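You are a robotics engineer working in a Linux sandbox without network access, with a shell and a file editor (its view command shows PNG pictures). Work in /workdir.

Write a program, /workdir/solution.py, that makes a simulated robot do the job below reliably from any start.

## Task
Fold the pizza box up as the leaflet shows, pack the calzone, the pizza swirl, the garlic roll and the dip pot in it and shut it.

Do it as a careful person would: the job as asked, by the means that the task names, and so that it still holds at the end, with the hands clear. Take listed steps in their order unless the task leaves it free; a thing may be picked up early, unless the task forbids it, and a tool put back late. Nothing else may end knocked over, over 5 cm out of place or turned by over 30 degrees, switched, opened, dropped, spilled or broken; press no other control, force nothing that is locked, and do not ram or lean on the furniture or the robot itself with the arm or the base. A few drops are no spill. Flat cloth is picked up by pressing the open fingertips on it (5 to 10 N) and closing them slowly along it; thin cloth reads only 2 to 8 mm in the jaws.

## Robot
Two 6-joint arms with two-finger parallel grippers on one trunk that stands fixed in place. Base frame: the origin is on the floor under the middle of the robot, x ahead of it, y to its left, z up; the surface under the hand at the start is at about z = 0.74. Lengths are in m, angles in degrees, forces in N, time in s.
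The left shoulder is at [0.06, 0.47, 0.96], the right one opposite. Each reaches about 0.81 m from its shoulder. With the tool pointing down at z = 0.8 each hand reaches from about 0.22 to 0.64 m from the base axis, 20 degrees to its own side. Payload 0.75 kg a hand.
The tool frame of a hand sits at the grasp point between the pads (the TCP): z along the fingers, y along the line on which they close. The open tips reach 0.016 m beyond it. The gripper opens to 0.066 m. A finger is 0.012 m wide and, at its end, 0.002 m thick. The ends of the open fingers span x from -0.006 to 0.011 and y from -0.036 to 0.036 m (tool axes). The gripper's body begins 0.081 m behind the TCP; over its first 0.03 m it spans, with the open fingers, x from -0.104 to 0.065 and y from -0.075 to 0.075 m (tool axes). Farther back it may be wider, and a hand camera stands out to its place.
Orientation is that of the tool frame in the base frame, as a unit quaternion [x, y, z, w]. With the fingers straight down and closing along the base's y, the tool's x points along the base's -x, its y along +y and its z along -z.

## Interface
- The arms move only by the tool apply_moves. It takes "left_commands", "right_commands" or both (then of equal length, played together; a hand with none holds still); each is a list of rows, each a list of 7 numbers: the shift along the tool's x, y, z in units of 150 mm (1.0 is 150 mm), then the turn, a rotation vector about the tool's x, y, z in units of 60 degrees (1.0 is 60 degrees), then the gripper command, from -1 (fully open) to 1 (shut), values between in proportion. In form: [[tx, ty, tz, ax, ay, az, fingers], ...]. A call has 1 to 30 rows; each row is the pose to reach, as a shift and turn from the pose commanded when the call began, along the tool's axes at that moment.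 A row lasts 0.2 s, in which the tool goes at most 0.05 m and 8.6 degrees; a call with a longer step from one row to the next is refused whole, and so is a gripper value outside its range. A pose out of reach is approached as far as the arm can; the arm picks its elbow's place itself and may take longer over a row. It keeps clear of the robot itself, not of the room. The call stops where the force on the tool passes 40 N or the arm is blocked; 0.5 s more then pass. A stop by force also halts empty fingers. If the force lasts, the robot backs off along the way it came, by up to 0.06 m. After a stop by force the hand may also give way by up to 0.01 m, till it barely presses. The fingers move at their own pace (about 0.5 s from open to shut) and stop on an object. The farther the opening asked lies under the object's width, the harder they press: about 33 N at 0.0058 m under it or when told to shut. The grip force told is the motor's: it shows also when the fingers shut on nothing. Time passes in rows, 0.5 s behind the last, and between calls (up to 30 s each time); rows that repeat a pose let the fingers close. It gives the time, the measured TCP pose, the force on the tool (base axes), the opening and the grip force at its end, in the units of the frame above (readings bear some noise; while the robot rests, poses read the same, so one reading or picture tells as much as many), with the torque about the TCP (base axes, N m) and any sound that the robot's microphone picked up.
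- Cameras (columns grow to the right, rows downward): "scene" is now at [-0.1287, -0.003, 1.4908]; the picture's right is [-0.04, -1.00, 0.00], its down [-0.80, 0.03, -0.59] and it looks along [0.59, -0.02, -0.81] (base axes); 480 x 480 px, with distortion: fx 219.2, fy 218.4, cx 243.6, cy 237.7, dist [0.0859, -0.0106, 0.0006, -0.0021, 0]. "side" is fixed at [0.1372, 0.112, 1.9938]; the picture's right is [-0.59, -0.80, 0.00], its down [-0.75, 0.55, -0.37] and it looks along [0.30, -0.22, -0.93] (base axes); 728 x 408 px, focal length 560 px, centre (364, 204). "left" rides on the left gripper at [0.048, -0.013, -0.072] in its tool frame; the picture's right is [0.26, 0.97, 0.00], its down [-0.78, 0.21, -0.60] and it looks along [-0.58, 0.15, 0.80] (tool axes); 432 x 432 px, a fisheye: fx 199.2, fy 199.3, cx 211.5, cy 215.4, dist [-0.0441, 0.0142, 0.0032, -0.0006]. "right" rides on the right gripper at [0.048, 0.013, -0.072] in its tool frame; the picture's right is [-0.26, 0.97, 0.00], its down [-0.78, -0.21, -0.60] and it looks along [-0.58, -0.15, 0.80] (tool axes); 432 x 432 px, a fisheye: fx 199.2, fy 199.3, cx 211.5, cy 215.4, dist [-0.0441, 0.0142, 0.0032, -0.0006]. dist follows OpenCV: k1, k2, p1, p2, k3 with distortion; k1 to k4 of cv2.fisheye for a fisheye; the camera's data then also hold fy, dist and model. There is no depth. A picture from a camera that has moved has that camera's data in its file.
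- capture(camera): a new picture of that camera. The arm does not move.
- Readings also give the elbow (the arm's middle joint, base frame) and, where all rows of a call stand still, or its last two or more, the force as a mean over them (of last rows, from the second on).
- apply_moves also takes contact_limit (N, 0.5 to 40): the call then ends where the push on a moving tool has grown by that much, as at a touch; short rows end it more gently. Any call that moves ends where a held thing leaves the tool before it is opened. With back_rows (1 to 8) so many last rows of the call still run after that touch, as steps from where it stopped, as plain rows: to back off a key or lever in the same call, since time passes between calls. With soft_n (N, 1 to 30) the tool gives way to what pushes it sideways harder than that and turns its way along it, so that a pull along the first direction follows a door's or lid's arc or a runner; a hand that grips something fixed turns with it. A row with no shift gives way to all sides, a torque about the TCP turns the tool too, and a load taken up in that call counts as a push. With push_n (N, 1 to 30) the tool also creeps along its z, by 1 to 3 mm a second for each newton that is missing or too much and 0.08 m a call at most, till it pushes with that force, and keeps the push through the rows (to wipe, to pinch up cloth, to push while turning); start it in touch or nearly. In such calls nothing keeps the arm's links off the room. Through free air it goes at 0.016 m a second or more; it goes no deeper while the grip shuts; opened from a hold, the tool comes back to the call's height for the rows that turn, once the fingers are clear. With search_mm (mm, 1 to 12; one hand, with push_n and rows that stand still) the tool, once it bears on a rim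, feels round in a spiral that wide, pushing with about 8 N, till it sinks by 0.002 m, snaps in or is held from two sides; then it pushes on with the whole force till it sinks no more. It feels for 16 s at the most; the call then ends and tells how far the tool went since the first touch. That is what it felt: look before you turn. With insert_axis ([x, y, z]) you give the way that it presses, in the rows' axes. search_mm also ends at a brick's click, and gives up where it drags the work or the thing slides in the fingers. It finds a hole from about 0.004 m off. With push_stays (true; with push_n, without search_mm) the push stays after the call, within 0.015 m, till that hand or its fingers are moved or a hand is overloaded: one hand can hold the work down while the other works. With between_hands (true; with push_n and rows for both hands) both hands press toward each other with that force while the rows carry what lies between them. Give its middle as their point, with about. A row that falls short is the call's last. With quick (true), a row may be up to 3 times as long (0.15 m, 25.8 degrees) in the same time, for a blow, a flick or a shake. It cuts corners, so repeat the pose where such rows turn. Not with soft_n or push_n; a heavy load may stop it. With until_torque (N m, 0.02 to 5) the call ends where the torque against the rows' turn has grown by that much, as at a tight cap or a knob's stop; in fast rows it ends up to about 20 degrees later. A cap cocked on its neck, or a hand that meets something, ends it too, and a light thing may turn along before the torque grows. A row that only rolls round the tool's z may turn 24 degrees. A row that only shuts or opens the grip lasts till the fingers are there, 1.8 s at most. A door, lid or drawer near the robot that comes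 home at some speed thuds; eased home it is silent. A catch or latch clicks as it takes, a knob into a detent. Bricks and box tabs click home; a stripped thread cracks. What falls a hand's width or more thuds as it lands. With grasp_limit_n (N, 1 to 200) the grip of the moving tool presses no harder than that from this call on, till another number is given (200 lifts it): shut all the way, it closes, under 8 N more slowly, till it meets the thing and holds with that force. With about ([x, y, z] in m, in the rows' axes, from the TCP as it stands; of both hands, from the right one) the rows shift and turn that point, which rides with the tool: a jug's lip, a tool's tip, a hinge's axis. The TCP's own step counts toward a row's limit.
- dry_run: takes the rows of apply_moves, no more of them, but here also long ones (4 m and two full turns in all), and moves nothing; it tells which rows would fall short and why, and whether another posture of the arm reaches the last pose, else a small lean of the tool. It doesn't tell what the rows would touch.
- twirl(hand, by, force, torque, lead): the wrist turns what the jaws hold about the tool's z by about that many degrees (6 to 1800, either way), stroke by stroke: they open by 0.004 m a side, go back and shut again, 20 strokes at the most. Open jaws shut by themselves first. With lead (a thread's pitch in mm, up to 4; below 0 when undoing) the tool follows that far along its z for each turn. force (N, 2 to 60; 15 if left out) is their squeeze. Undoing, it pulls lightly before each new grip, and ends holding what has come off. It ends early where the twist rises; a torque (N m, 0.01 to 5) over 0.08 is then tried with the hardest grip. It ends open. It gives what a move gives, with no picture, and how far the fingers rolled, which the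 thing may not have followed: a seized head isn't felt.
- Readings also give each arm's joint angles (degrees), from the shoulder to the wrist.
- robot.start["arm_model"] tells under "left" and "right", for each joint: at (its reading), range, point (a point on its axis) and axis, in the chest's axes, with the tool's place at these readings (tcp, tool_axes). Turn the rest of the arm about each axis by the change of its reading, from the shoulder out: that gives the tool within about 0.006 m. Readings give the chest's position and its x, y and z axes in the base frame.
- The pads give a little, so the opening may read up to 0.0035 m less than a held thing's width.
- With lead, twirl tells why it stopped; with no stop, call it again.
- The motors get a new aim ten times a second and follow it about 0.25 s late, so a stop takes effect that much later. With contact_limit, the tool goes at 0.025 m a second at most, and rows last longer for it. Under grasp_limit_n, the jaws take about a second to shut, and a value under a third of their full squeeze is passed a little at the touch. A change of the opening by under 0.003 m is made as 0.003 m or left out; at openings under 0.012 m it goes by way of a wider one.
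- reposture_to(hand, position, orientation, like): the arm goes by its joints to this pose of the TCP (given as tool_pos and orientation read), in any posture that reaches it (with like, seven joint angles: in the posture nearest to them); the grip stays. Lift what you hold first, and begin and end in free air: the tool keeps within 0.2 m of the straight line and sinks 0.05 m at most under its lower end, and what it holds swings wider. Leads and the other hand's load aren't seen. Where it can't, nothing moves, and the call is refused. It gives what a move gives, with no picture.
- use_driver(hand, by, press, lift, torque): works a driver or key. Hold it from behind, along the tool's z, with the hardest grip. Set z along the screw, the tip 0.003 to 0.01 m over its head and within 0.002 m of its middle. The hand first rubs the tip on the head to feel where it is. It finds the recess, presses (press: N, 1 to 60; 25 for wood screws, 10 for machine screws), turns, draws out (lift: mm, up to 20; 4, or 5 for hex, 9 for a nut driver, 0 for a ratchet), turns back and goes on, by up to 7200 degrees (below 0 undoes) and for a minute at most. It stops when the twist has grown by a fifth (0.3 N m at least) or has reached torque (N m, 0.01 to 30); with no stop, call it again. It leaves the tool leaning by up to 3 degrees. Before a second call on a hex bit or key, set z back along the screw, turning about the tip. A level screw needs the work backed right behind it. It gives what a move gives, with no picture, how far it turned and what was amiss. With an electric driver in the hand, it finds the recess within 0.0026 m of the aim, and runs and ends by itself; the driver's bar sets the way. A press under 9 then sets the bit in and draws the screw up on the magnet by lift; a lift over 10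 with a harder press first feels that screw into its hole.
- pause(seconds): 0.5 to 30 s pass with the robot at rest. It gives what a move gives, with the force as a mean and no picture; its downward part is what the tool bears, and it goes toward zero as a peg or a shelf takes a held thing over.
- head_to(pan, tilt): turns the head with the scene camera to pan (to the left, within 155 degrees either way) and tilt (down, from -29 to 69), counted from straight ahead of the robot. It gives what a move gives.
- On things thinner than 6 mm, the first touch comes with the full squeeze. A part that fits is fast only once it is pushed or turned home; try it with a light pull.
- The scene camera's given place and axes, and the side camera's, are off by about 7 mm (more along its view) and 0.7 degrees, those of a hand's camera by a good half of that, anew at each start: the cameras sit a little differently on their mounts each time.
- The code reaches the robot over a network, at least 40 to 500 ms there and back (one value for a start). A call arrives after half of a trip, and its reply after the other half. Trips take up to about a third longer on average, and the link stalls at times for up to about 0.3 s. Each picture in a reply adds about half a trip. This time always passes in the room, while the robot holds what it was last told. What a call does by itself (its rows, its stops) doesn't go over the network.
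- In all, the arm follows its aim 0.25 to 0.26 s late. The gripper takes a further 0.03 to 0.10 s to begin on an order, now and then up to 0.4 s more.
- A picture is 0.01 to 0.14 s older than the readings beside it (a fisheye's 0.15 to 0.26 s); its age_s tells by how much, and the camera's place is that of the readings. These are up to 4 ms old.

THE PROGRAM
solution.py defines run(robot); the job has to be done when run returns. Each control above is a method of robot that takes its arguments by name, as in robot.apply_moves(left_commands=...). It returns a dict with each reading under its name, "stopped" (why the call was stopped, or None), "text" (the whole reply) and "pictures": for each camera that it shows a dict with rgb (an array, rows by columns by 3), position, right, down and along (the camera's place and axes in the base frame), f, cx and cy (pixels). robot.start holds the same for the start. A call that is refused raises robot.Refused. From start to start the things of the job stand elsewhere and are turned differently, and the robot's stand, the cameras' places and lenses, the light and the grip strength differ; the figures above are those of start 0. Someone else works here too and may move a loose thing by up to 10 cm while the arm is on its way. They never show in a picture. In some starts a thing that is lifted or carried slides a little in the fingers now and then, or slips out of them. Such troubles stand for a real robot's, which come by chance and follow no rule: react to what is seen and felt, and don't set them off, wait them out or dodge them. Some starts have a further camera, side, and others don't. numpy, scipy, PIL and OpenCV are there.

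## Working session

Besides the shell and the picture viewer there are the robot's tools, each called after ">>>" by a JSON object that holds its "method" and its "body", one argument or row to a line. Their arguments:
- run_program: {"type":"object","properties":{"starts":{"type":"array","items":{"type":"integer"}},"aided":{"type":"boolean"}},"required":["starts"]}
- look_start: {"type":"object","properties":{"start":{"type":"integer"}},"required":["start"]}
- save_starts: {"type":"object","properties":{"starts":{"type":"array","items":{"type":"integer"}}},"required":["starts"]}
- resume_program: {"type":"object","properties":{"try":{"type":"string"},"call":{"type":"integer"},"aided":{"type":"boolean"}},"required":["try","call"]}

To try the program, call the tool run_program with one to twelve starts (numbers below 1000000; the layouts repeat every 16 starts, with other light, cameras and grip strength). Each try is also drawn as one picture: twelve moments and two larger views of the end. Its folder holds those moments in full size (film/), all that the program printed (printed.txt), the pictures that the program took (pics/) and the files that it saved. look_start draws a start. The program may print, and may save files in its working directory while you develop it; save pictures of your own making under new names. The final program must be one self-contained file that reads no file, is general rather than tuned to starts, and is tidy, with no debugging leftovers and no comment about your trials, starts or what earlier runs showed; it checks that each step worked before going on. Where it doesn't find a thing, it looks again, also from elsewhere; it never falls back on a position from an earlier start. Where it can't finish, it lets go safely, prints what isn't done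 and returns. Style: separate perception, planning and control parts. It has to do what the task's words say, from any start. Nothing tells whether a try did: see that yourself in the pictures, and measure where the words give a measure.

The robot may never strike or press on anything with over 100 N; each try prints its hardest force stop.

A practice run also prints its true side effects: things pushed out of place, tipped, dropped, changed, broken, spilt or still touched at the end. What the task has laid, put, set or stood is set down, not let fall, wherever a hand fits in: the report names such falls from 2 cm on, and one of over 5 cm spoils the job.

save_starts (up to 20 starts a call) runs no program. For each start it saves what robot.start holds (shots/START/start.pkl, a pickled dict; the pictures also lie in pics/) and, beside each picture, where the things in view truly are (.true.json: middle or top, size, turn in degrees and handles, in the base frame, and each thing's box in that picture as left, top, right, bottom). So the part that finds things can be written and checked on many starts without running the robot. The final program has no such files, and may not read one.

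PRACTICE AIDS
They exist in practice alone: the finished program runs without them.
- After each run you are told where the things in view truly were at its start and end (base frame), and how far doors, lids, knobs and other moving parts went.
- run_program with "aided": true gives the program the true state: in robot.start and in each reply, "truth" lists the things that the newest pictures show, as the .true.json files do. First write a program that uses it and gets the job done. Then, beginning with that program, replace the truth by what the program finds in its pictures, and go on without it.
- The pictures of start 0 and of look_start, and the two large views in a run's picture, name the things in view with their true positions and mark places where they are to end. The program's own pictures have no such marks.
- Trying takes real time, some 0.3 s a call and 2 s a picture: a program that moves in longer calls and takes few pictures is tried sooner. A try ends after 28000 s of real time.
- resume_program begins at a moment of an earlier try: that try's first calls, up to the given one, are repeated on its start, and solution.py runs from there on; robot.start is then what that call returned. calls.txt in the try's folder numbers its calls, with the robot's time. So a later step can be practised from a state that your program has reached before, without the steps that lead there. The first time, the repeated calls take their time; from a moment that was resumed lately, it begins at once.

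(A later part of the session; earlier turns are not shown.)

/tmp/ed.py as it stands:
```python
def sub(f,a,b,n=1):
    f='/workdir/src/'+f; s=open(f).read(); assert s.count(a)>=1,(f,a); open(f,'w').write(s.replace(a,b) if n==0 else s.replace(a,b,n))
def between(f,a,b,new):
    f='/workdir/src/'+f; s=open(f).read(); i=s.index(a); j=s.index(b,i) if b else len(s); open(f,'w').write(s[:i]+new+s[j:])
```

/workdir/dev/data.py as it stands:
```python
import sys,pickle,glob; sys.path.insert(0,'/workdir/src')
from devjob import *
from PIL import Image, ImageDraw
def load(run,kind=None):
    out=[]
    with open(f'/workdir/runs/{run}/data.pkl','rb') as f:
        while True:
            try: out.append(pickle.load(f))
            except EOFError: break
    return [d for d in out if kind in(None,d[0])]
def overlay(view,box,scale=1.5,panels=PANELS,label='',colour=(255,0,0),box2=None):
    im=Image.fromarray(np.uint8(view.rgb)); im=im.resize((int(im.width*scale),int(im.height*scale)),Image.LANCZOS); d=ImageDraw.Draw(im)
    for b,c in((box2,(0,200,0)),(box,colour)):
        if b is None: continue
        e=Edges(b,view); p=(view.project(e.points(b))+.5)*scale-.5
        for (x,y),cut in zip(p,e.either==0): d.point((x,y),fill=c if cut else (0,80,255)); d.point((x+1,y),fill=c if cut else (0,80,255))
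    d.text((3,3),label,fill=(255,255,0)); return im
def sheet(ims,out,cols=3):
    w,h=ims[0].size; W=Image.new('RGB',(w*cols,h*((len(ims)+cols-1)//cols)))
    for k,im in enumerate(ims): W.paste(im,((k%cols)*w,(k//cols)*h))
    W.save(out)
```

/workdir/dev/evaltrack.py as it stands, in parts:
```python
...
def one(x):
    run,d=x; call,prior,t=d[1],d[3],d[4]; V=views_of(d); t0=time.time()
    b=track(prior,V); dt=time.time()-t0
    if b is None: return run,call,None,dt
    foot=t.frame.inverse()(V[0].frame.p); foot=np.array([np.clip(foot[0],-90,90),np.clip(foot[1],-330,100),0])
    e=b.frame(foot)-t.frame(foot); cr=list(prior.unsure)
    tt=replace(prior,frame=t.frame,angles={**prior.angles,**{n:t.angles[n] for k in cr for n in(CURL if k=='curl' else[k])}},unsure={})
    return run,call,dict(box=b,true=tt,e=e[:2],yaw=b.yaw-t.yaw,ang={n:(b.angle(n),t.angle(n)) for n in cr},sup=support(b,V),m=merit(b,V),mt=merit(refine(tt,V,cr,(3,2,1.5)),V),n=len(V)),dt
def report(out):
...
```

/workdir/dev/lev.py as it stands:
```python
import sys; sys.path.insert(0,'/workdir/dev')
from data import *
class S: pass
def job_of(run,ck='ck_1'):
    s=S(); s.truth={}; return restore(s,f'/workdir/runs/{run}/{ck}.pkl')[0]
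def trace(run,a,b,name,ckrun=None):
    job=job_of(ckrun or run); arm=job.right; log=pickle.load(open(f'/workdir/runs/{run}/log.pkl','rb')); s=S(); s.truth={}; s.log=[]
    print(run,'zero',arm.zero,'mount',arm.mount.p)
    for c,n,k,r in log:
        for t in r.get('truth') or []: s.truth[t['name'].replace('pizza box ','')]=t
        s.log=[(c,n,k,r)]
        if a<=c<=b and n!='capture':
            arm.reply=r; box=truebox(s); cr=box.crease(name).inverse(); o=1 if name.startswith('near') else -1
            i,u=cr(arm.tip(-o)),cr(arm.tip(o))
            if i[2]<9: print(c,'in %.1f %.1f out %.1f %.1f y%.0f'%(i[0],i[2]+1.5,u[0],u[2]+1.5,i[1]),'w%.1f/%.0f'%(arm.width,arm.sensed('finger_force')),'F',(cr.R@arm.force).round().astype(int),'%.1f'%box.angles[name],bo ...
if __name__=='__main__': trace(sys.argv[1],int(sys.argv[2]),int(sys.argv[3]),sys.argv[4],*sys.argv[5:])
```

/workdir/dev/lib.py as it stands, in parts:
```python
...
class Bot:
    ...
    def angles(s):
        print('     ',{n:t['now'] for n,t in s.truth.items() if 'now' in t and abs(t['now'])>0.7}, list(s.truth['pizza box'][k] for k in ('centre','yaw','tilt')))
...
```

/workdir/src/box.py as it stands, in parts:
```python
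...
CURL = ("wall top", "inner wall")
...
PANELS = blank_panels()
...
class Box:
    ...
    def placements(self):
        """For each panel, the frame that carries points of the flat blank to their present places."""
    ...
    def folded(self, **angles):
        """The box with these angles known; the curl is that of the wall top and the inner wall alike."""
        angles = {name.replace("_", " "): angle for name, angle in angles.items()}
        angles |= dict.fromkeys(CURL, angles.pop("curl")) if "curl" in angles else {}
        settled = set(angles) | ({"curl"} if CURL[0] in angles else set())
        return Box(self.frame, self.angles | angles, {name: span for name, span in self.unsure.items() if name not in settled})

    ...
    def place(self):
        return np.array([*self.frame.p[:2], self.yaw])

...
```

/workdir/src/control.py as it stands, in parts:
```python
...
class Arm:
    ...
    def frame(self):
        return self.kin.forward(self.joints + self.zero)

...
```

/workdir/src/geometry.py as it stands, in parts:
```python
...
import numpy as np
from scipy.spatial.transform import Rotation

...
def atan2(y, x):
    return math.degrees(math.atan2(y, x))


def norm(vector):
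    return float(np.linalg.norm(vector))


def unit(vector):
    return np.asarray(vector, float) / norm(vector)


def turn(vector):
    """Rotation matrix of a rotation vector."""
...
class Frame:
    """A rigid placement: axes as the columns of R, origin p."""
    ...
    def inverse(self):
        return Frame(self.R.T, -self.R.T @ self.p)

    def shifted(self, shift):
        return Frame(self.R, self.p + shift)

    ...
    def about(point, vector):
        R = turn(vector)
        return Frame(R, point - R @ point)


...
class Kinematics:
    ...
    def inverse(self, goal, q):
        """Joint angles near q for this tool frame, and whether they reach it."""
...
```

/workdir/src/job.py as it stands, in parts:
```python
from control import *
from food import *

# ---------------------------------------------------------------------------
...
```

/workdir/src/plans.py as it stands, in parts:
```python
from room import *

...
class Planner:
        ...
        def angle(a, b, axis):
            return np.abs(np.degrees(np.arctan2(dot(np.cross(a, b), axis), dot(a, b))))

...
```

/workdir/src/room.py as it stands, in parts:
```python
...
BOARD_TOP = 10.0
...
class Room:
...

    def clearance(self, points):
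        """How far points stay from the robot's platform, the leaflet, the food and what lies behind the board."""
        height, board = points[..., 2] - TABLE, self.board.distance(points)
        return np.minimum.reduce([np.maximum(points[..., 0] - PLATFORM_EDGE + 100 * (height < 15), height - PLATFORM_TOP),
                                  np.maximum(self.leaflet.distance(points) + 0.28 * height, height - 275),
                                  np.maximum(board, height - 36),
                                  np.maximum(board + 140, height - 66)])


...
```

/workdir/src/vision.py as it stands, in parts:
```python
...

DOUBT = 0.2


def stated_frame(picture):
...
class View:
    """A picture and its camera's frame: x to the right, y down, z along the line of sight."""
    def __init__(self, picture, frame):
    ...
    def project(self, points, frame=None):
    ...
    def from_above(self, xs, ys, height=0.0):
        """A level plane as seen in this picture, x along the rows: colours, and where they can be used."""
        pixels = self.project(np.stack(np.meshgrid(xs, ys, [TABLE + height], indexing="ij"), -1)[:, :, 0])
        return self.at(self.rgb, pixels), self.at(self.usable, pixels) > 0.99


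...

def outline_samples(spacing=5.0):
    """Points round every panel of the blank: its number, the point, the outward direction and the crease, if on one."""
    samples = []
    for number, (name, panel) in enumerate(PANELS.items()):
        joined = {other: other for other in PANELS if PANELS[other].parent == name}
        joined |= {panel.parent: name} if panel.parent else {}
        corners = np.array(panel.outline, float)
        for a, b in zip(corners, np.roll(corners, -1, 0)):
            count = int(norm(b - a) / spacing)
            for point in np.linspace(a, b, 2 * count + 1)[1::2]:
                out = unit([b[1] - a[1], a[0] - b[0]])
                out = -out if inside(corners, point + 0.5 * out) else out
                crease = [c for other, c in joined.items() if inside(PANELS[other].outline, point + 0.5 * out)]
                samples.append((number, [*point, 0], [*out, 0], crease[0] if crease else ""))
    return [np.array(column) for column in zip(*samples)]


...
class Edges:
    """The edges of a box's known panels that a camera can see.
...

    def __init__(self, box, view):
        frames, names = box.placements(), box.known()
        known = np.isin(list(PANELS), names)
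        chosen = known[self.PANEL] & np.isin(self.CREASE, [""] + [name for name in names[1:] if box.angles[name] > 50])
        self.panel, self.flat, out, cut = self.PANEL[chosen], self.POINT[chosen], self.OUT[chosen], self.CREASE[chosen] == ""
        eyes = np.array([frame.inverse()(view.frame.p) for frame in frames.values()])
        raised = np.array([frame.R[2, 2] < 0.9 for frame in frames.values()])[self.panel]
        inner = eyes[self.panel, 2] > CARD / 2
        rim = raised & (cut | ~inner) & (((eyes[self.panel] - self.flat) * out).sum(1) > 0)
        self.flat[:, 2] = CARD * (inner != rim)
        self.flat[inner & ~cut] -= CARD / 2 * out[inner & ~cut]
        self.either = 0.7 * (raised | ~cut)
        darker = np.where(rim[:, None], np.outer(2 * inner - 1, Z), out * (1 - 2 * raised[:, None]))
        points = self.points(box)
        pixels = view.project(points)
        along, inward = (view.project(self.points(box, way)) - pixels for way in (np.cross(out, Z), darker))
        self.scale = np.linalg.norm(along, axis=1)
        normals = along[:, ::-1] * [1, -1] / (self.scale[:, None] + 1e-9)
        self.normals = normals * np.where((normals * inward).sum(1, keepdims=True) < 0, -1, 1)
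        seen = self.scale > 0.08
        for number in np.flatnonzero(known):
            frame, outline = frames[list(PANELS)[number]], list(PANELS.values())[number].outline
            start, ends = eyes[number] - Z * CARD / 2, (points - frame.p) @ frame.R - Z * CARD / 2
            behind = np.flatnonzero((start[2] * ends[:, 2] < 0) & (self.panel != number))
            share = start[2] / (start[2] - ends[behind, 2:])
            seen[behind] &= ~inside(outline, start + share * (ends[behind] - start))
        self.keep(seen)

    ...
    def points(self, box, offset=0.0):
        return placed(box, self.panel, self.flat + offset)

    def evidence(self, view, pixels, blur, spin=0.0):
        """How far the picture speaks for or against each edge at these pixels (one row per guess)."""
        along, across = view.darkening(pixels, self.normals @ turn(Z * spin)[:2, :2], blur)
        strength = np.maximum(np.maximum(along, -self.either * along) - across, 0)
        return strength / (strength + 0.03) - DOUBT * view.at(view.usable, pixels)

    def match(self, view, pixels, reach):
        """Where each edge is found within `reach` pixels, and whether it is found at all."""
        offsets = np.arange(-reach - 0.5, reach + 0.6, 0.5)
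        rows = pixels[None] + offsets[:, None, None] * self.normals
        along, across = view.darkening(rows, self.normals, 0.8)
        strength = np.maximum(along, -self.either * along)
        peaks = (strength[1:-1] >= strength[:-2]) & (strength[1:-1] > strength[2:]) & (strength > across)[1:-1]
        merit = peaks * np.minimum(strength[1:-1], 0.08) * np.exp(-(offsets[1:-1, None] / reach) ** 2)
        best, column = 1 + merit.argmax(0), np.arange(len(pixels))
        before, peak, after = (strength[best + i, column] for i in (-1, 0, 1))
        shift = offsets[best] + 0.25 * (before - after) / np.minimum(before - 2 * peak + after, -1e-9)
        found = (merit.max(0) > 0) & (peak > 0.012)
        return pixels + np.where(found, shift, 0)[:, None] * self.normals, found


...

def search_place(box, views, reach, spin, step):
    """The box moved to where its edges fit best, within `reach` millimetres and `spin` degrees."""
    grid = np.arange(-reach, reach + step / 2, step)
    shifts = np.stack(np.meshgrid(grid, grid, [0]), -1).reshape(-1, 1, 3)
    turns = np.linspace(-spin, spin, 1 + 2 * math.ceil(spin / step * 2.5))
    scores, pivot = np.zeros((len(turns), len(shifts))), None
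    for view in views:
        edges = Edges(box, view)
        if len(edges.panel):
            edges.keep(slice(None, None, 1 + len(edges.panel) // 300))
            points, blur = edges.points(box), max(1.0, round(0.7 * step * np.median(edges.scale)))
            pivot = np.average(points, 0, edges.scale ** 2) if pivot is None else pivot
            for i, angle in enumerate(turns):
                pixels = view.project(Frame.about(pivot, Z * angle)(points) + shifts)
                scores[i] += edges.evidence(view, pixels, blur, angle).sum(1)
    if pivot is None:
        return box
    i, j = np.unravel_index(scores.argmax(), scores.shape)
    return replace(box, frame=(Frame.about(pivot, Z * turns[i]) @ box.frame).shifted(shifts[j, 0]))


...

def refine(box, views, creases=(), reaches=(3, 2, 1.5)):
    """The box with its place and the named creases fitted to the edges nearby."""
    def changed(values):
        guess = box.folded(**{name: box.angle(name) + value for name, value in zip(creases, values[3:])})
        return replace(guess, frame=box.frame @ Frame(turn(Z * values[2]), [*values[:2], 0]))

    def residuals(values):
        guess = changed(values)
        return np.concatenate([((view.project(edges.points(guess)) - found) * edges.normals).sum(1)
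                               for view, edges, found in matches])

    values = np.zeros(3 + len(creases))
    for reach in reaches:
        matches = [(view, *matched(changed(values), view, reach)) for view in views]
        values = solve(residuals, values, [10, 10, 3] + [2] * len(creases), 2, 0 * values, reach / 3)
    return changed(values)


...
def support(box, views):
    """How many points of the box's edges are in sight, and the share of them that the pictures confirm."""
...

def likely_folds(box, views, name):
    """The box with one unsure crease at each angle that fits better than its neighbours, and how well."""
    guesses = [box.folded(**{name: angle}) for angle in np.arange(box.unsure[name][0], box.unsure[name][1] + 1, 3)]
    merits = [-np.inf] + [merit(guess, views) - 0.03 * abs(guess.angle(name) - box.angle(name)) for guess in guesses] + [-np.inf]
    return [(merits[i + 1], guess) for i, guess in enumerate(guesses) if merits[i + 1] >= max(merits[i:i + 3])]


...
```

View /tmp/m.png

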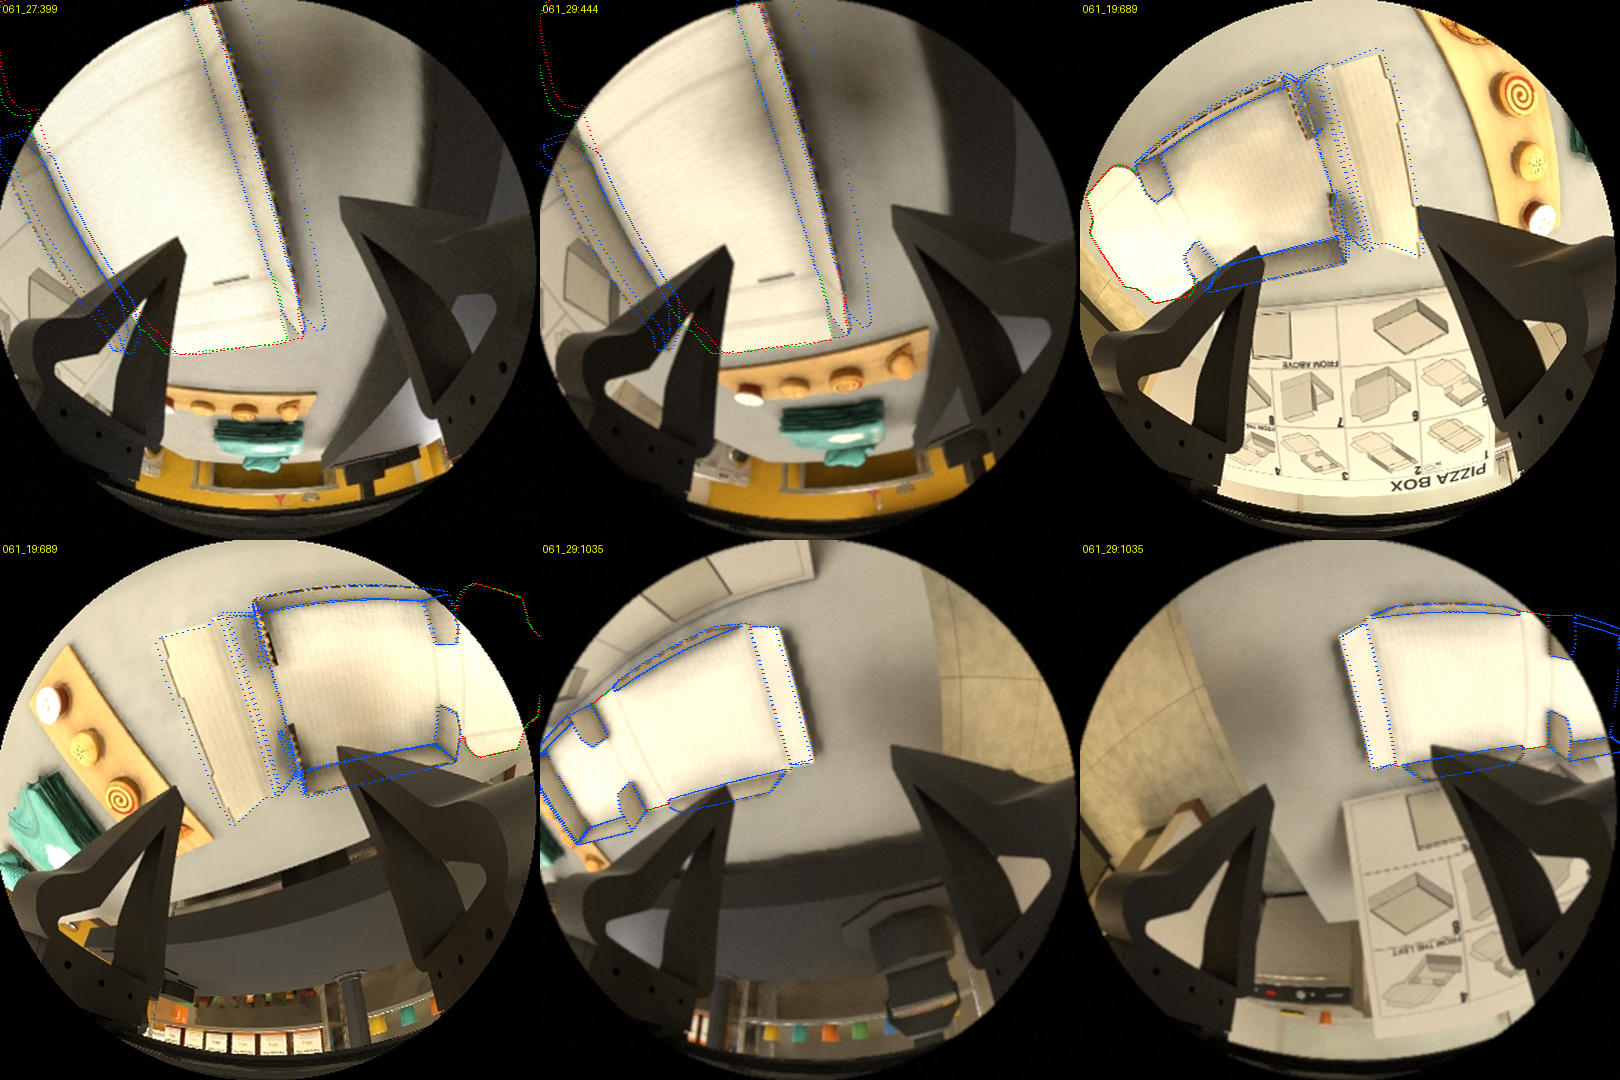

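```bash
cd /workdir; cat > /tmp/e2.py <<'E'
import sys; sys.path.insert(0,'/tmp')
from ed import *
sub('vision.py','''    def __init__(self, box, view):
        frames, names = box.placements(), box.known()
        known = np.isin(list(PANELS), names)
        chosen = known[self.PANEL] & np.isin(self.CREASE, [""] + [name for name in names[1:] if box.angles[name] > 50])
''','''    def __init__(self, box, view, without=()):
        frames, names = box.placements(), box.known()
        known = np.isin(list(PANELS), names)
        creases = [name for name in names[1:] if box.angles[name] > 50 and name not in without]
        chosen = known[self.PANEL] & np.isin(self.CREASE, [""] + creases)
''')
sub('vision.py','def outline_samples(spacing=5.0):','def outline_samples():')
sub('vision.py','count = int(norm(b - a) / spacing)','count = int(norm(b - a) / SPACING)')
sub('vision.py','\nDOUBT = 0.2\n','SPACING, DOUBT = 5.0, 0.2\n')
sub('vision.py','''    def match(self, view, pixels, reach):''','''    def shares(self, pixels):
        """Edges that fall on the same line of the picture share its evidence."""
        i, j = cKDTree(pixels).query_pairs(7, output_type="ndarray").T
        apart, normals = pixels[j] - pixels[i], self.normals[i]
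        across, along = (apart * normals).sum(1), apart[:, 0] * normals[:, 1] - apart[:, 1] * normals[:, 0]
        same = ((np.abs(across) < 2) & (np.abs(along) < SPACING / 2 * self.scale[i])
                & (np.abs((normals * self.normals[j]).sum(1)) > 0.9))
        return 1 / (1 + np.bincount(np.r_[i[same], j[same]], minlength=len(pixels)))

    def match(self, view, pixels, reach):''')
sub('geometry.py','from scipy.spatial.transform','from scipy.ndimage import maximum_filter\nfrom scipy.spatial import cKDTree\nfrom scipy.spatial.transform')
sub('vision.py','''def search_place(box, views, reach, spin, step):
    """The box moved to where its edges fit best, within `reach` millimetres and `spin` degrees."""''','''def likely_places(box, views, reach, spin, step, count):
    """The box moved to where its edges fit best, within `reach` millimetres and `spin` degrees; the best first."""''')
between('vision.py','''        return box
    i, j = np.unravel''','def refine(','''        return [box]
    cube = scores.reshape(len(turns), len(grid), -1)
    peaks = np.flatnonzero(cube == maximum_filter(cube, 3))
    return [replace(box, frame=(Frame.about(pivot, Z * turns[i]) @ box.frame).shifted(shifts[j, 0]))
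            for i, j in zip(*np.unravel_index(peaks[np.argsort(-scores.flat[peaks])[:count]], scores.shape))]


def search_place(box, views, reach, spin, step):
    return likely_places(box, views, reach, spin, step, 1)[0]


def merit(box, views, without=()):
    """How well a box explains the pictures, leaving out the lines of some creases."""
    total = 0.0
    for view in views:
        edges = Edges(box, view, without)
        if len(edges.panel):
            pixels = view.project(edges.points(box))
            total += edges.evidence(view, pixels[None], 1.0)[0] @ edges.shares(pixels)
    return total


''')
between('vision.py','def likely_folds',None,'''def likely_folds(box, views, name, without):
    """The box with one unsure crease at each angle that fits better than its neighbours, and how well."""
    guesses = [box.folded(**{name: angle}) for angle in np.arange(box.unsure[name][0], box.unsure[name][1] + 1, 3)]
    merits = [merit(guess, views, without) - 0.03 * abs(guess.angle(name) - box.angle(name)) for guess in guesses]
    return [(value, guess) for value, top, guess in zip(merits, maximum_filter(merits, 3), guesses) if value == top]


def track(box, views, wide=False):
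    """The box as the pictures show it, with its unsure creases settled, or None."""
    places = [box] + likely_places(box, views, *((120, 24, 8) if wide else (32, 6, 4)), 4)
    places = [refine(search_place(place, views, 6, 2, 1.5), views) for place in places]
    guesses = [max(places, key=lambda place: merit(place, views) - 0.1 * norm(place.place - box.place))]
    without = [part for name in box.unsure for part in (CURL if name == "curl" else [name])]
    for name in sorted(box.unsure, key=lambda name: list(PANELS).index(CURL[0] if name == "curl" else name)):
        folds = [fold for guess in guesses for fold in likely_folds(guess, views, name, without)]
        guesses = [guess for _, guess in sorted(folds, key=lambda fold: -fold[0])[:3]]
    best = max((refine(guess, views, list(box.unsure), (2, 1.5)) for guess in guesses), key=lambda fit: merit(fit, views, without))
    count, share = support(best, views)
    return best if count > 50 and share > 0.62 else None
''')
E
python /tmp/e2.py; sed -i 's/m=merit(b,V),mt=merit(refine(tt,V,cr,(3,2,1.5)),V)/m=merit(b,V,cr+list(CURL)*("curl" in cr)),mt=merit(refine(tt,V,cr,(3,2,1.5)),V,cr+list(CURL)*("curl" in cr))/; s/print(len(out),.bad.,nb,{n:np.percentile(v,\[5,50,95\]).round().tolist()/print(len(out),"bad",nb,{n:np.percentile(v,[5,50,95]).round().astype(int).tolist()/' dev/evaltrack.py; time python dev/evaltrack.py 061 | cut -c1-220
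```

```text
061_start19 91 med [0.1, -2.98, -0.47, 0.93, 331.0] p90 [2.2, 1.5, 0.6] share min 0.75 count min 115
   501 1 [-2.  -7.1] yaw 1.0  sup 196 0.81 m 66/65
061_start24 72 med [-2.88, 1.11, 0.07, 0.98, 239.0] p90 [0.7, 0.9, 0.3] share min 0.87 count min 103
061_start26 18 med [-1.08, -4.41, -0.54, 0.98, 195.0] p90 [0.9, 1.1, 0.2] share min 0.92 count min 129
061_start27 89 med [-1.33, 2.65, 0.43, 0.91, 358.0] p90 [2.7, 1.4, 0.6] share min 0.78 count min 132
   450 1 [-3.1 -2.9] yaw 1.9  sup 190 0.85 m 65/66
   669 1 [-5.2 -1.8] yaw 1.1  sup 351 0.90 m 103/97
061_start29 74 med [-0.95, -0.47, 0.04, 0.92, 288.0] p90 [2.1, 1.3, 0.5] share min 0.78 count min 81
   729 2 [ 1.8 -0.1] yaw 0.5 far wing 0/7 sup 559 0.89 m 216/215
   1035 2 [-1.6 -2.4] yaw -0.3 flap 46/39 sup 913 0.84 m 197/190
   1066 2 [-0.6 -1.5] yaw -0.1 flap 72/64 sup 1031 0.84 m 200/199
061_start30 45 med [-3.72, -5.23, -0.84, 0.99, 171.0] p90 [1.0, 1.6, 0.2] share min 0.98 count min 142
389 bad 6 {'side': [-1, 2, 5], 'ear': [-1, 0, 2], 'wing': [-2, -1, 3], 'wall': [0, 0, 1], 'curl': [-1, -1, 0], 'flap': [-4, 3, 8], 'lid': [-4, -4, -4]} t 0.3
real	1m14.216s
user	2m24.928s
sys	0m1.738s
```

```bash
cd /workdir; cat > /tmp/f2.py <<'E'
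import sys; sys.path.insert(0,'/workdir/dev')
from data import *
ims=[]
def crop(v,t,h=8):
    c=1000*np.array(t['centre']); R=turn(Z*t['yaw']); g=np.arange(-55,55,.4)
    P=np.stack(np.meshgrid(g,-g,[0]),-1)[:,:,0]@R.T+[c[0],c[1],750+h]
    im=Image.fromarray(np.uint8(v.at(v.rgb,v.project(P)))); d=ImageDraw.Draw(im); s=1000*np.array(t['size'][:2])/2/.4; m=len(g)/2
    d.rectangle([m-s[0],m-s[1],m+s[0],m+s[1]],outline=(0,0,255)); e=(v.frame.p-[c[0],c[1],750])@R; d.text((2,2),str(e.round()),fill=(0,0,0)); return im
D=load('059_start0','food'); E=load('061_start29','food')
for d,n in((D[1],'calzone'),(E[1],'calzone'),(E[3],'calzone'),(D[3],'pizza swirl'),(E[1],'pizza swirl'),(D[5],'garlic roll'),(E[1],'garlic roll'),(D[7],'dip pot'),(E[1],'dip pot')):
    ims.append(crop(View(d[3],d[4]),d[7][n]))
ims.append(crop(View(D[1][5],D[1][6]),D[1][7]['calzone']))
sheet(ims,'/tmp/m.png',5); print(D[1][7])
E
python /tmp/f2.py
```

```text
{'calzone': {'name': 'calzone', 'centre': [0.406, 0.088, 0.762], 'size': [0.086, 0.042, 0.023], 'yaw': -83.0, 'tilt': 0, 'foot_top_z': [0.75, 0.773]}, 'pizza swirl': {'name': 'pizza swirl', 'centre': [0.487, 0.089, 0.76], 'size': [0.051, 0.051, 0.02], 'yaw': -49.0, 'tilt': 0, 'foot_top_z': [0.75, 0.77]}, 'garlic roll': {'name': 'garlic roll', 'centre': [0.566, 0.089, 0.762], 'size': [0.049, 0.049, 0.024], 'yaw': -90.0, 'tilt': 0, 'foot_top_z': [0.75, 0.774]}, 'dip pot': {'name': 'dip pot', 'centre': [0.644, 0.09, 0.762], 'size': [0.047, 0.047, 0.024], 'yaw': -80.0, 'tilt': 0, 'foot_top_z': [0.75, 0.774]}}
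```

View /tmp/m.png

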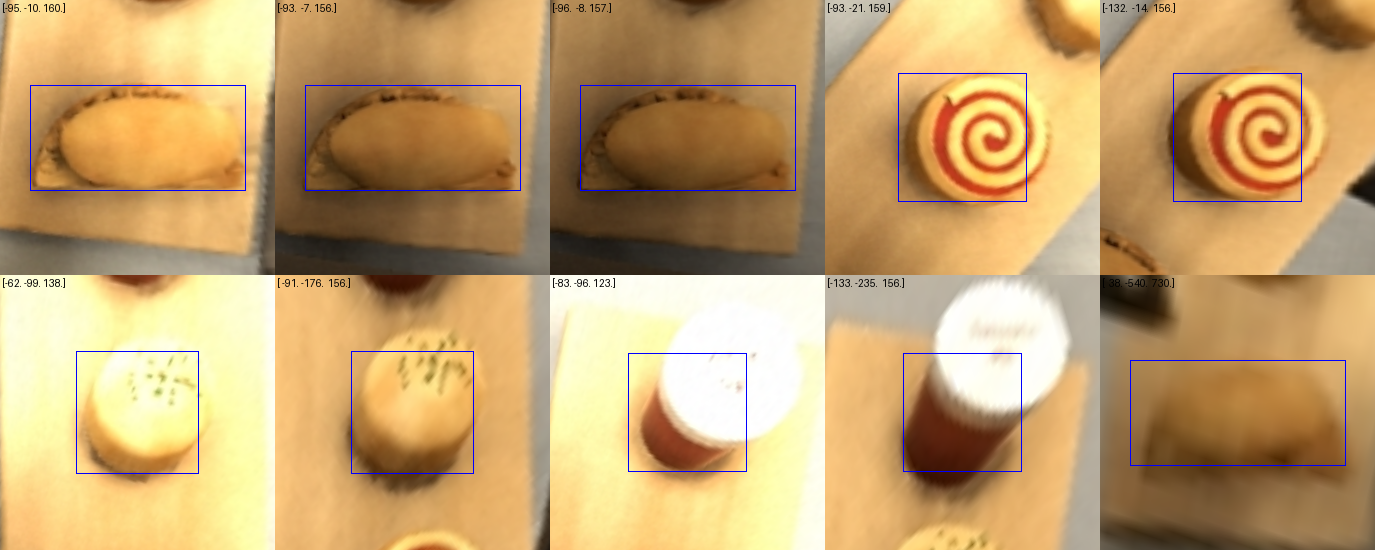

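```bash
cd /workdir; cat > src/food.py <<'E'
from room import *

# ---------------------------------------------------------------------------
# Perception: the food
# ---------------------------------------------------------------------------


def oval(a, b, middle=0.0, span=360):
    """Points on an ellipse and their outward normals, as rows of four."""
    angles = np.radians(np.linspace(0, span, span // 6, endpoint=False))
    normals = np.c_[np.cos(angles) / a, np.sin(angles) / b]
    return np.c_[a * np.cos(angles), middle + b * np.sin(angles), normals / np.linalg.norm(normals, axis=1, keepdims=True)]


@dataclass
class Food:
    """How a piece of food looks: its lit top and its shaded foot, each as an outline and a height."""

    top: np.ndarray
    top_height: float
    foot: np.ndarray
    foot_height: float
    length: float
    width: float


FOODS = {"calzone": Food(oval(34, 18, -2), 9, oval(42, 41, -20, 180), 2, 86, 42),
         "pizza swirl": Food(oval(24, 24), 18, oval(25, 25), 2, 51, 51),
         "garlic roll": Food(oval(23, 23), 14, oval(22, 22), 1, 49, 49),
         "dip pot": Food(oval(23, 23), 22, oval(18, 18), 1, 47, 47)}


class FoodMap:
    """How well each piece of food fits each place of one level in a picture."""

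    STEP, MARGIN = 1.5, 34

    def __init__(self, view, middle, reach, level):
        self.view, self.level, self.planes = view, level, {}
        self.axes = [centre + np.arange(-reach - 60, reach + 60, self.STEP) for centre in middle[:2]]
        self.grid = np.stack(np.meshgrid(*self.axes, [TABLE + level], indexing="ij"), -1)[:, :, 0]
        rgb, self.usable = view.from_above(*self.axes, level + 20)
        red, green, blue = np.moveaxis(np.log(rgb + 10), -1, 0)
        white = np.percentile((red - blue)[self.usable], 25) if self.usable.any() else 0
        self.warm = self.mean(np.clip((red - blue - white - 0.04) / 0.15, 0, 1), 16)
        self.red = self.mean(red - green > 0.6 + white / 2, 20)

    def mean(self, image, radius):
        disc = cv2.getStructuringElement(cv2.MORPH_ELLIPSE, (1 + 2 * int(radius / self.STEP),) * 2)
        return cv2.filter2D(np.float32(image), -1, disc / disc.sum())

    def slopes(self, height):
        """The direction in which a level plane of the picture brightens, shorter where it hardly does."""
        if height not in self.planes:
            pixels = self.view.project(self.grid + Z * height)
            slope = np.dstack(np.gradient(cv2.GaussianBlur(View.at(self.view.shade, pixels), (0, 0), 1.0)))
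            usable = View.at(self.view.usable, pixels) > 0.99
            self.planes[height] = slope * (usable / (np.linalg.norm(slope, axis=2) + 0.02))[..., None]
        return self.planes[height]

    def response(self, slopes, outline, yaw):
        """For each place, the mean brightening outward over an outline."""
        R, kernel = turn(Z * yaw)[:2, :2], np.zeros((2 * self.MARGIN + 1, 2 * self.MARGIN + 1, 2), np.float32)
        np.add.at(kernel, tuple(np.rint(outline[:, :2] @ R.T / self.STEP + self.MARGIN).astype(int).T), outline[:, 2:] @ R.T)
        return sum(cv2.filter2D(np.float32(slopes[..., i]), -1, kernel[..., i]) for i in (0, 1)) / len(outline)

    def fit(self, name, yaw):
        food, away = FOODS[name], (self.grid - self.view.frame.p)[..., :2]
        foot = self.slopes(food.foot_height)
        foot = foot * ((foot * away).sum(-1) < 0.3 * np.linalg.norm(foot, axis=2) * np.linalg.norm(away, axis=2))[..., None]
        shape = self.response(foot, food.foot, yaw) - self.response(self.slopes(food.top_height), food.top, yaw)
        spiral = np.clip(self.red / 0.15, 0, 1)
        colour = {"pizza swirl": spiral, "dip pot": 1 - self.warm}.get(name, self.warm * (1 - 0.5 * spiral))
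        return shape * colour * self.usable


def find_food(view, room, name, middle, reach, taken=()):
    """The frame under a piece of food within `reach` of a point and clear of the `taken` frames, and how well it fits."""
    best = (0.0, None)
    for level in (CARD / 2, BOARD_TOP):
        chart = FoodMap(view, middle, reach, level)
        allowed = (room.level(chart.grid) == level) & (np.linalg.norm((chart.grid - middle)[..., :2], axis=2) < reach)
        for frame in taken:
            allowed &= np.linalg.norm((chart.grid - frame.p)[..., :2], axis=2) > 36
        for yaw in range(0, 360, 6) if name == "calzone" and allowed.any() else [0]:
            fit = chart.fit(name, yaw) * allowed
            best = max(best, (fit.max(), Frame(turn(Z * yaw), chart.grid.reshape(-1, 3)[fit.argmax()])), key=lambda found: found[0])
    return best
E
python - <<'E'
import sys; sys.path.insert(0,'/tmp')
from ed import *
sub('room.py','''    def clearance(self, points):''','''    def level(self, points):
        """The height of what bears a thing at these points: the board, or the table or the card."""
        on_board = (np.abs(self.board_frame.inverse()(points)[..., :2]) < [170, 57]).all(-1)
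        return np.where(on_board, BOARD_TOP, CARD / 2)

    def clearance(self, points):''')
sub('plans.py','from room import *','from food import *')
sub('job.py','from food import *\n','')
E
cat > dev/evalfood.py <<'E'
import os; os.environ['OMP_NUM_THREADS']=os.environ['OPENBLAS_NUM_THREADS']='1'
import sys; sys.path.insert(0,'/workdir/dev')
from lev import *
from multiprocessing import Pool
cv2.setNumThreads(1)
def cases(run):
    out=[]
    try: room=job_of(run if os.path.exists(f'/workdir/runs/{run}/ck_1.pkl') else run,sorted(glob.glob(f'/workdir/runs/{run}/ck_*'))[0].split('/')[-1][:-4]).room
    except Exception as e: print(run,e); return out
    log=pickle.load(open(f'/workdir/runs/{run}/log.pkl','rb'))
    def truth(call):
        T={}
        for c,n,k,r in log:
            if c>call: break
            for t in r.get('truth') or []:
                if t['name'] in FOODS: T[t['name']]=t
        return T
    for d in load(run):
        V=[x for x in d[2]] if d[0]=='look' else [(d[3],d[4])] if d[0]=='food' else []
        T=truth(d[1]) if V else {}
        for k,x in enumerate(V):
            v=View(*x)
            for n,t in T.items():
                c=1000*np.array(t['centre']); c[2]=1000*t['foot_top_z'][0]; e=v.frame.p-c
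                px=v.project(c+np.c_[FOODS[n].length/2*oval(1,1)[:,:2],np.full(60,12)])
                if norm(e[:2])<1.25*e[2] and e[2]<260 and v.at(v.usable,px[None]).mean()>.97: out.append((run,d[1],k,x,room,n,Frame(turn(Z*t['yaw']),c),T))
    return out
def one(x):
    run,call,k,p,room,n,t,T=x; v=View(*p); t0=time.time(); s,f=find_food(v,room,n,t.p,110); s2,f2=find_food(v,room,n,t.p,110,[t]); 
    if f is None: return run,call,k,n,0,np.zeros(3),0,0,0,0,0
    e=v.frame.p-t.p; u=unit(-e*[1,1,0]); d=f.p-t.p
    other=min(T,key=lambda m:norm(1000*np.array(T[m]['centre'][:2])-f2.p[:2])) if f2 else ''
    return run,call,k,n,s,np.array([d@u,d@np.cross(Z,u),d[2]]),(atan2(*f.R[1::-1,0])-atan2(*t.R[1::-1,0])+180)%360-180 if n=='calzone' else 0,s2,other,atan2(norm(e[:2]),e[2]),time.time()-t0
if __name__=='__main__':
    runs=[r.split('/')[-1] for a in sys.argv[1:] for r in sorted(glob.glob('/workdir/runs/'+a+'*'))]; X=[c for r in runs for c in cases(r)]
    with Pool(2) as p: out=p.map(one,X,1)
    for n in FOODS:
        O=[o for o in out if o[3]==n]
        if not O: continue
        E=np.array([[o[4],*o[5][:2],o[6],o[7]] for o in O]); print(n,len(O),'score min/med %.2f %.2f'%(E[:,0].min(),np.median(E[:,0])),'second max %.2f'%E[:,4].max(),'err med',np.median(E[:,1:4],0),'p90',np.percentile(np.abs(E[:,1:4]),90,0),'t %.1f'%np.mean([o[-1] for o in O]))
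        for o in sorted(O,key=lambda o:o[4]-o[7]-.05*norm(o[5][:2]))[:5]: print('    ',*o[:3],'s %.2f'%o[4],o[5],'yaw %.0f'%o[6],'2nd %.2f'%o[7],o[8],'obl %.0f'%o[9])
E
time python dev/evalfood.py 059 061
```

```text
Traceback (most recent call last):
  File "/workdir/dev/evalfood.py", line 35, in <module>
    runs=[r.split('/')[-1] for a in sys.argv[1:] for r in sorted(glob.glob('/workdir/runs/'+a+'*'))]; X=[c for r in runs for c in cases(r)]
                                                                                                                                  ~~~~~^^^
  File "/workdir/dev/evalfood.py", line 22, in cases
    v=View(*x)
TypeError: View.__init__() missing 1 required positional argument: 'frame'

real	0m0.600s
user	0m0.503s
sys	0m0.059s
```

```bash
cd /workdir; sed -i "s/V=\[x for x in d\[2\]\] if d\[0\]=='look' else/V=([(d[3],d[4])] if isinstance(d[2],str) else d[2]) if d[0]=='look' else/" dev/evalfood.py; time python dev/evalfood.py 059 061
```

```text
calzone 11 score min/med 0.58 0.66 second max 0.88 err med [   2.8   -6.3 -170. ] p90 [ 43.2  52.1 171. ] t 2.8
     061_start19 447 2 s 0.80 [-43.2 -52.9   0. ] yaw -105 2nd 0.80 calzone obl 51
     061_start19 414 2 s 0.88 [-41.1 -52.1   0. ] yaw -105 2nd 0.88 calzone obl 51
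     059_start0 1091 0 s 0.58 [-53.6  17.7  -1.5] yaw 76 2nd 0.58 calzone obl 50
     059_start0 1141 0 s 0.63 [-13.8  11.5  -1.5] yaw 141 2nd 0.43 garlic roll obl 28
     061_start27 708 0 s 0.84 [2.8 8.  0. ] yaw -179 2nd 0.80 calzone obl 36
pizza swirl 17 score min/med 0.00 0.00 second max 0.11 err med [-2.4  1.7  0. ] p90 [37.9 55.5  0. ] t 0.1
     061_start27 195 1 s 0.00 [-38.7 -66.3   0. ] yaw 0 2nd 0.00 garlic roll obl 48
     061_start27 236 2 s 0.00 [-37.3  56.3   0. ] yaw 0 2nd 0.00 calzone obl 51
     061_start27 113 2 s 0.00 [-33.5  55.    0. ] yaw 0 2nd 0.00 calzone obl 49
     061_start27 236 1 s 0.00 [-61.5 -15.4   0. ] yaw 0 2nd 0.00 garlic roll obl 49
     061_start27 152 2 s 0.00 [-34.7  51.7   0. ] yaw 0 2nd 0.00 pizza swirl obl 49
garlic roll 20 score min/med 0.29 0.85 second max 0.90 err med [1.8 4.7 0. ] p90 [79.1 75.   0. ] t 0.1
     059_start0 1141 0 s 0.47 [-79.3  64.4  -1.5] yaw 0 2nd 0.47 calzone obl 38
     059_start0 1138 0 s 0.45 [-79.1  63.   -1.5] yaw 0 2nd 0.45 calzone obl 38
     059_start0 1183 0 s 0.45 [-48.7  86.2  -1.5] yaw 0 2nd 0.45 calzone obl 50
     059_start0 1166 0 s 0.49 [82.6 32.4 -1.5] yaw 0 2nd 0.49 calzone obl 26
     061_start27 652 2 s 0.87 [-6.6 85.   0. ] yaw 0 2nd 0.87 pizza swirl obl 41
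real	0m24.945s
user	0m39.896s
sys	0m0.739s
```

```bash
cd /workdir; cat > /tmp/f3.py <<'E'
import sys; sys.path.insert(0,'/workdir/dev')
from evalfood import *
ims=[]
X=cases('061_start27')+cases('059_start0')+cases('061_start29')
for want in(('061_start27',708,'calzone'),('061_start27',195,'pizza swirl'),('059_start0',1141,'garlic roll'),('061_start29',1142,'calzone')):
    x=[x for x in X if (x[0],x[1],x[5])==want][0]; run,call,k,p,room,n,t,T=x; v=View(*p); ch=FoodMap(v,t.p,60,t.p[2]-740)
    rgb,_=v.from_above(*ch.axes,ch.level+10); yaw=atan2(*t.R[1::-1,0]); l=np.log(rgb+10)
    g=lambda a:np.dstack([np.clip(a,0,1)*255]*3)
    print(want,np.percentile((l[...,0]-l[...,2])[ch.usable],[5,25,50,75]).round(2).tolist(),np.percentile((l[...,0]-l[...,1])[ch.usable],[5,25,50,75,99,99.8]).round(2).tolist())
    for a in(rgb,g(ch.warm),g(l[...,0]-l[...,1]),g(np.linalg.norm(ch.slopes(9),axis=2)),g(ch.fit(n,yaw))): ims.append(Image.fromarray(np.uint8(a)).resize((260,260)))
sheet(ims,'/tmp/m.png',5)
E
python /tmp/f3.py
```

```text
('061_start27', 708, 'calzone') [0.12, 0.13, 0.2, 0.64] [0.03, 0.05, 0.07, 0.22, 0.46, 0.64]
('061_start27', 195, 'pizza swirl') [0.13, 0.15, 0.6, 0.7] [0.03, 0.05, 0.19, 0.24, 0.47, 0.52]
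('059_start0', 1141, 'garlic roll') [-0.0, 0.03, 0.18, 0.28] [-0.0, 0.0, 0.06, 0.09, 0.57, 0.89]Traceback (most recent call last):
  File "/tmp/f3.py", line 6, in <module>
    x=[x for x in X if (x[0],x[1],x[5])==want][0]; run,call,k,p,room,n,t,T=x; v=View(*p); ch=FoodMap(v,t.p,60,t.p[2]-740)
      ~~~~~~~~~~~~~~~~~~~~~~~~~~~~~~~~~~~~~~~~^^^
IndexError: list index out of range
```

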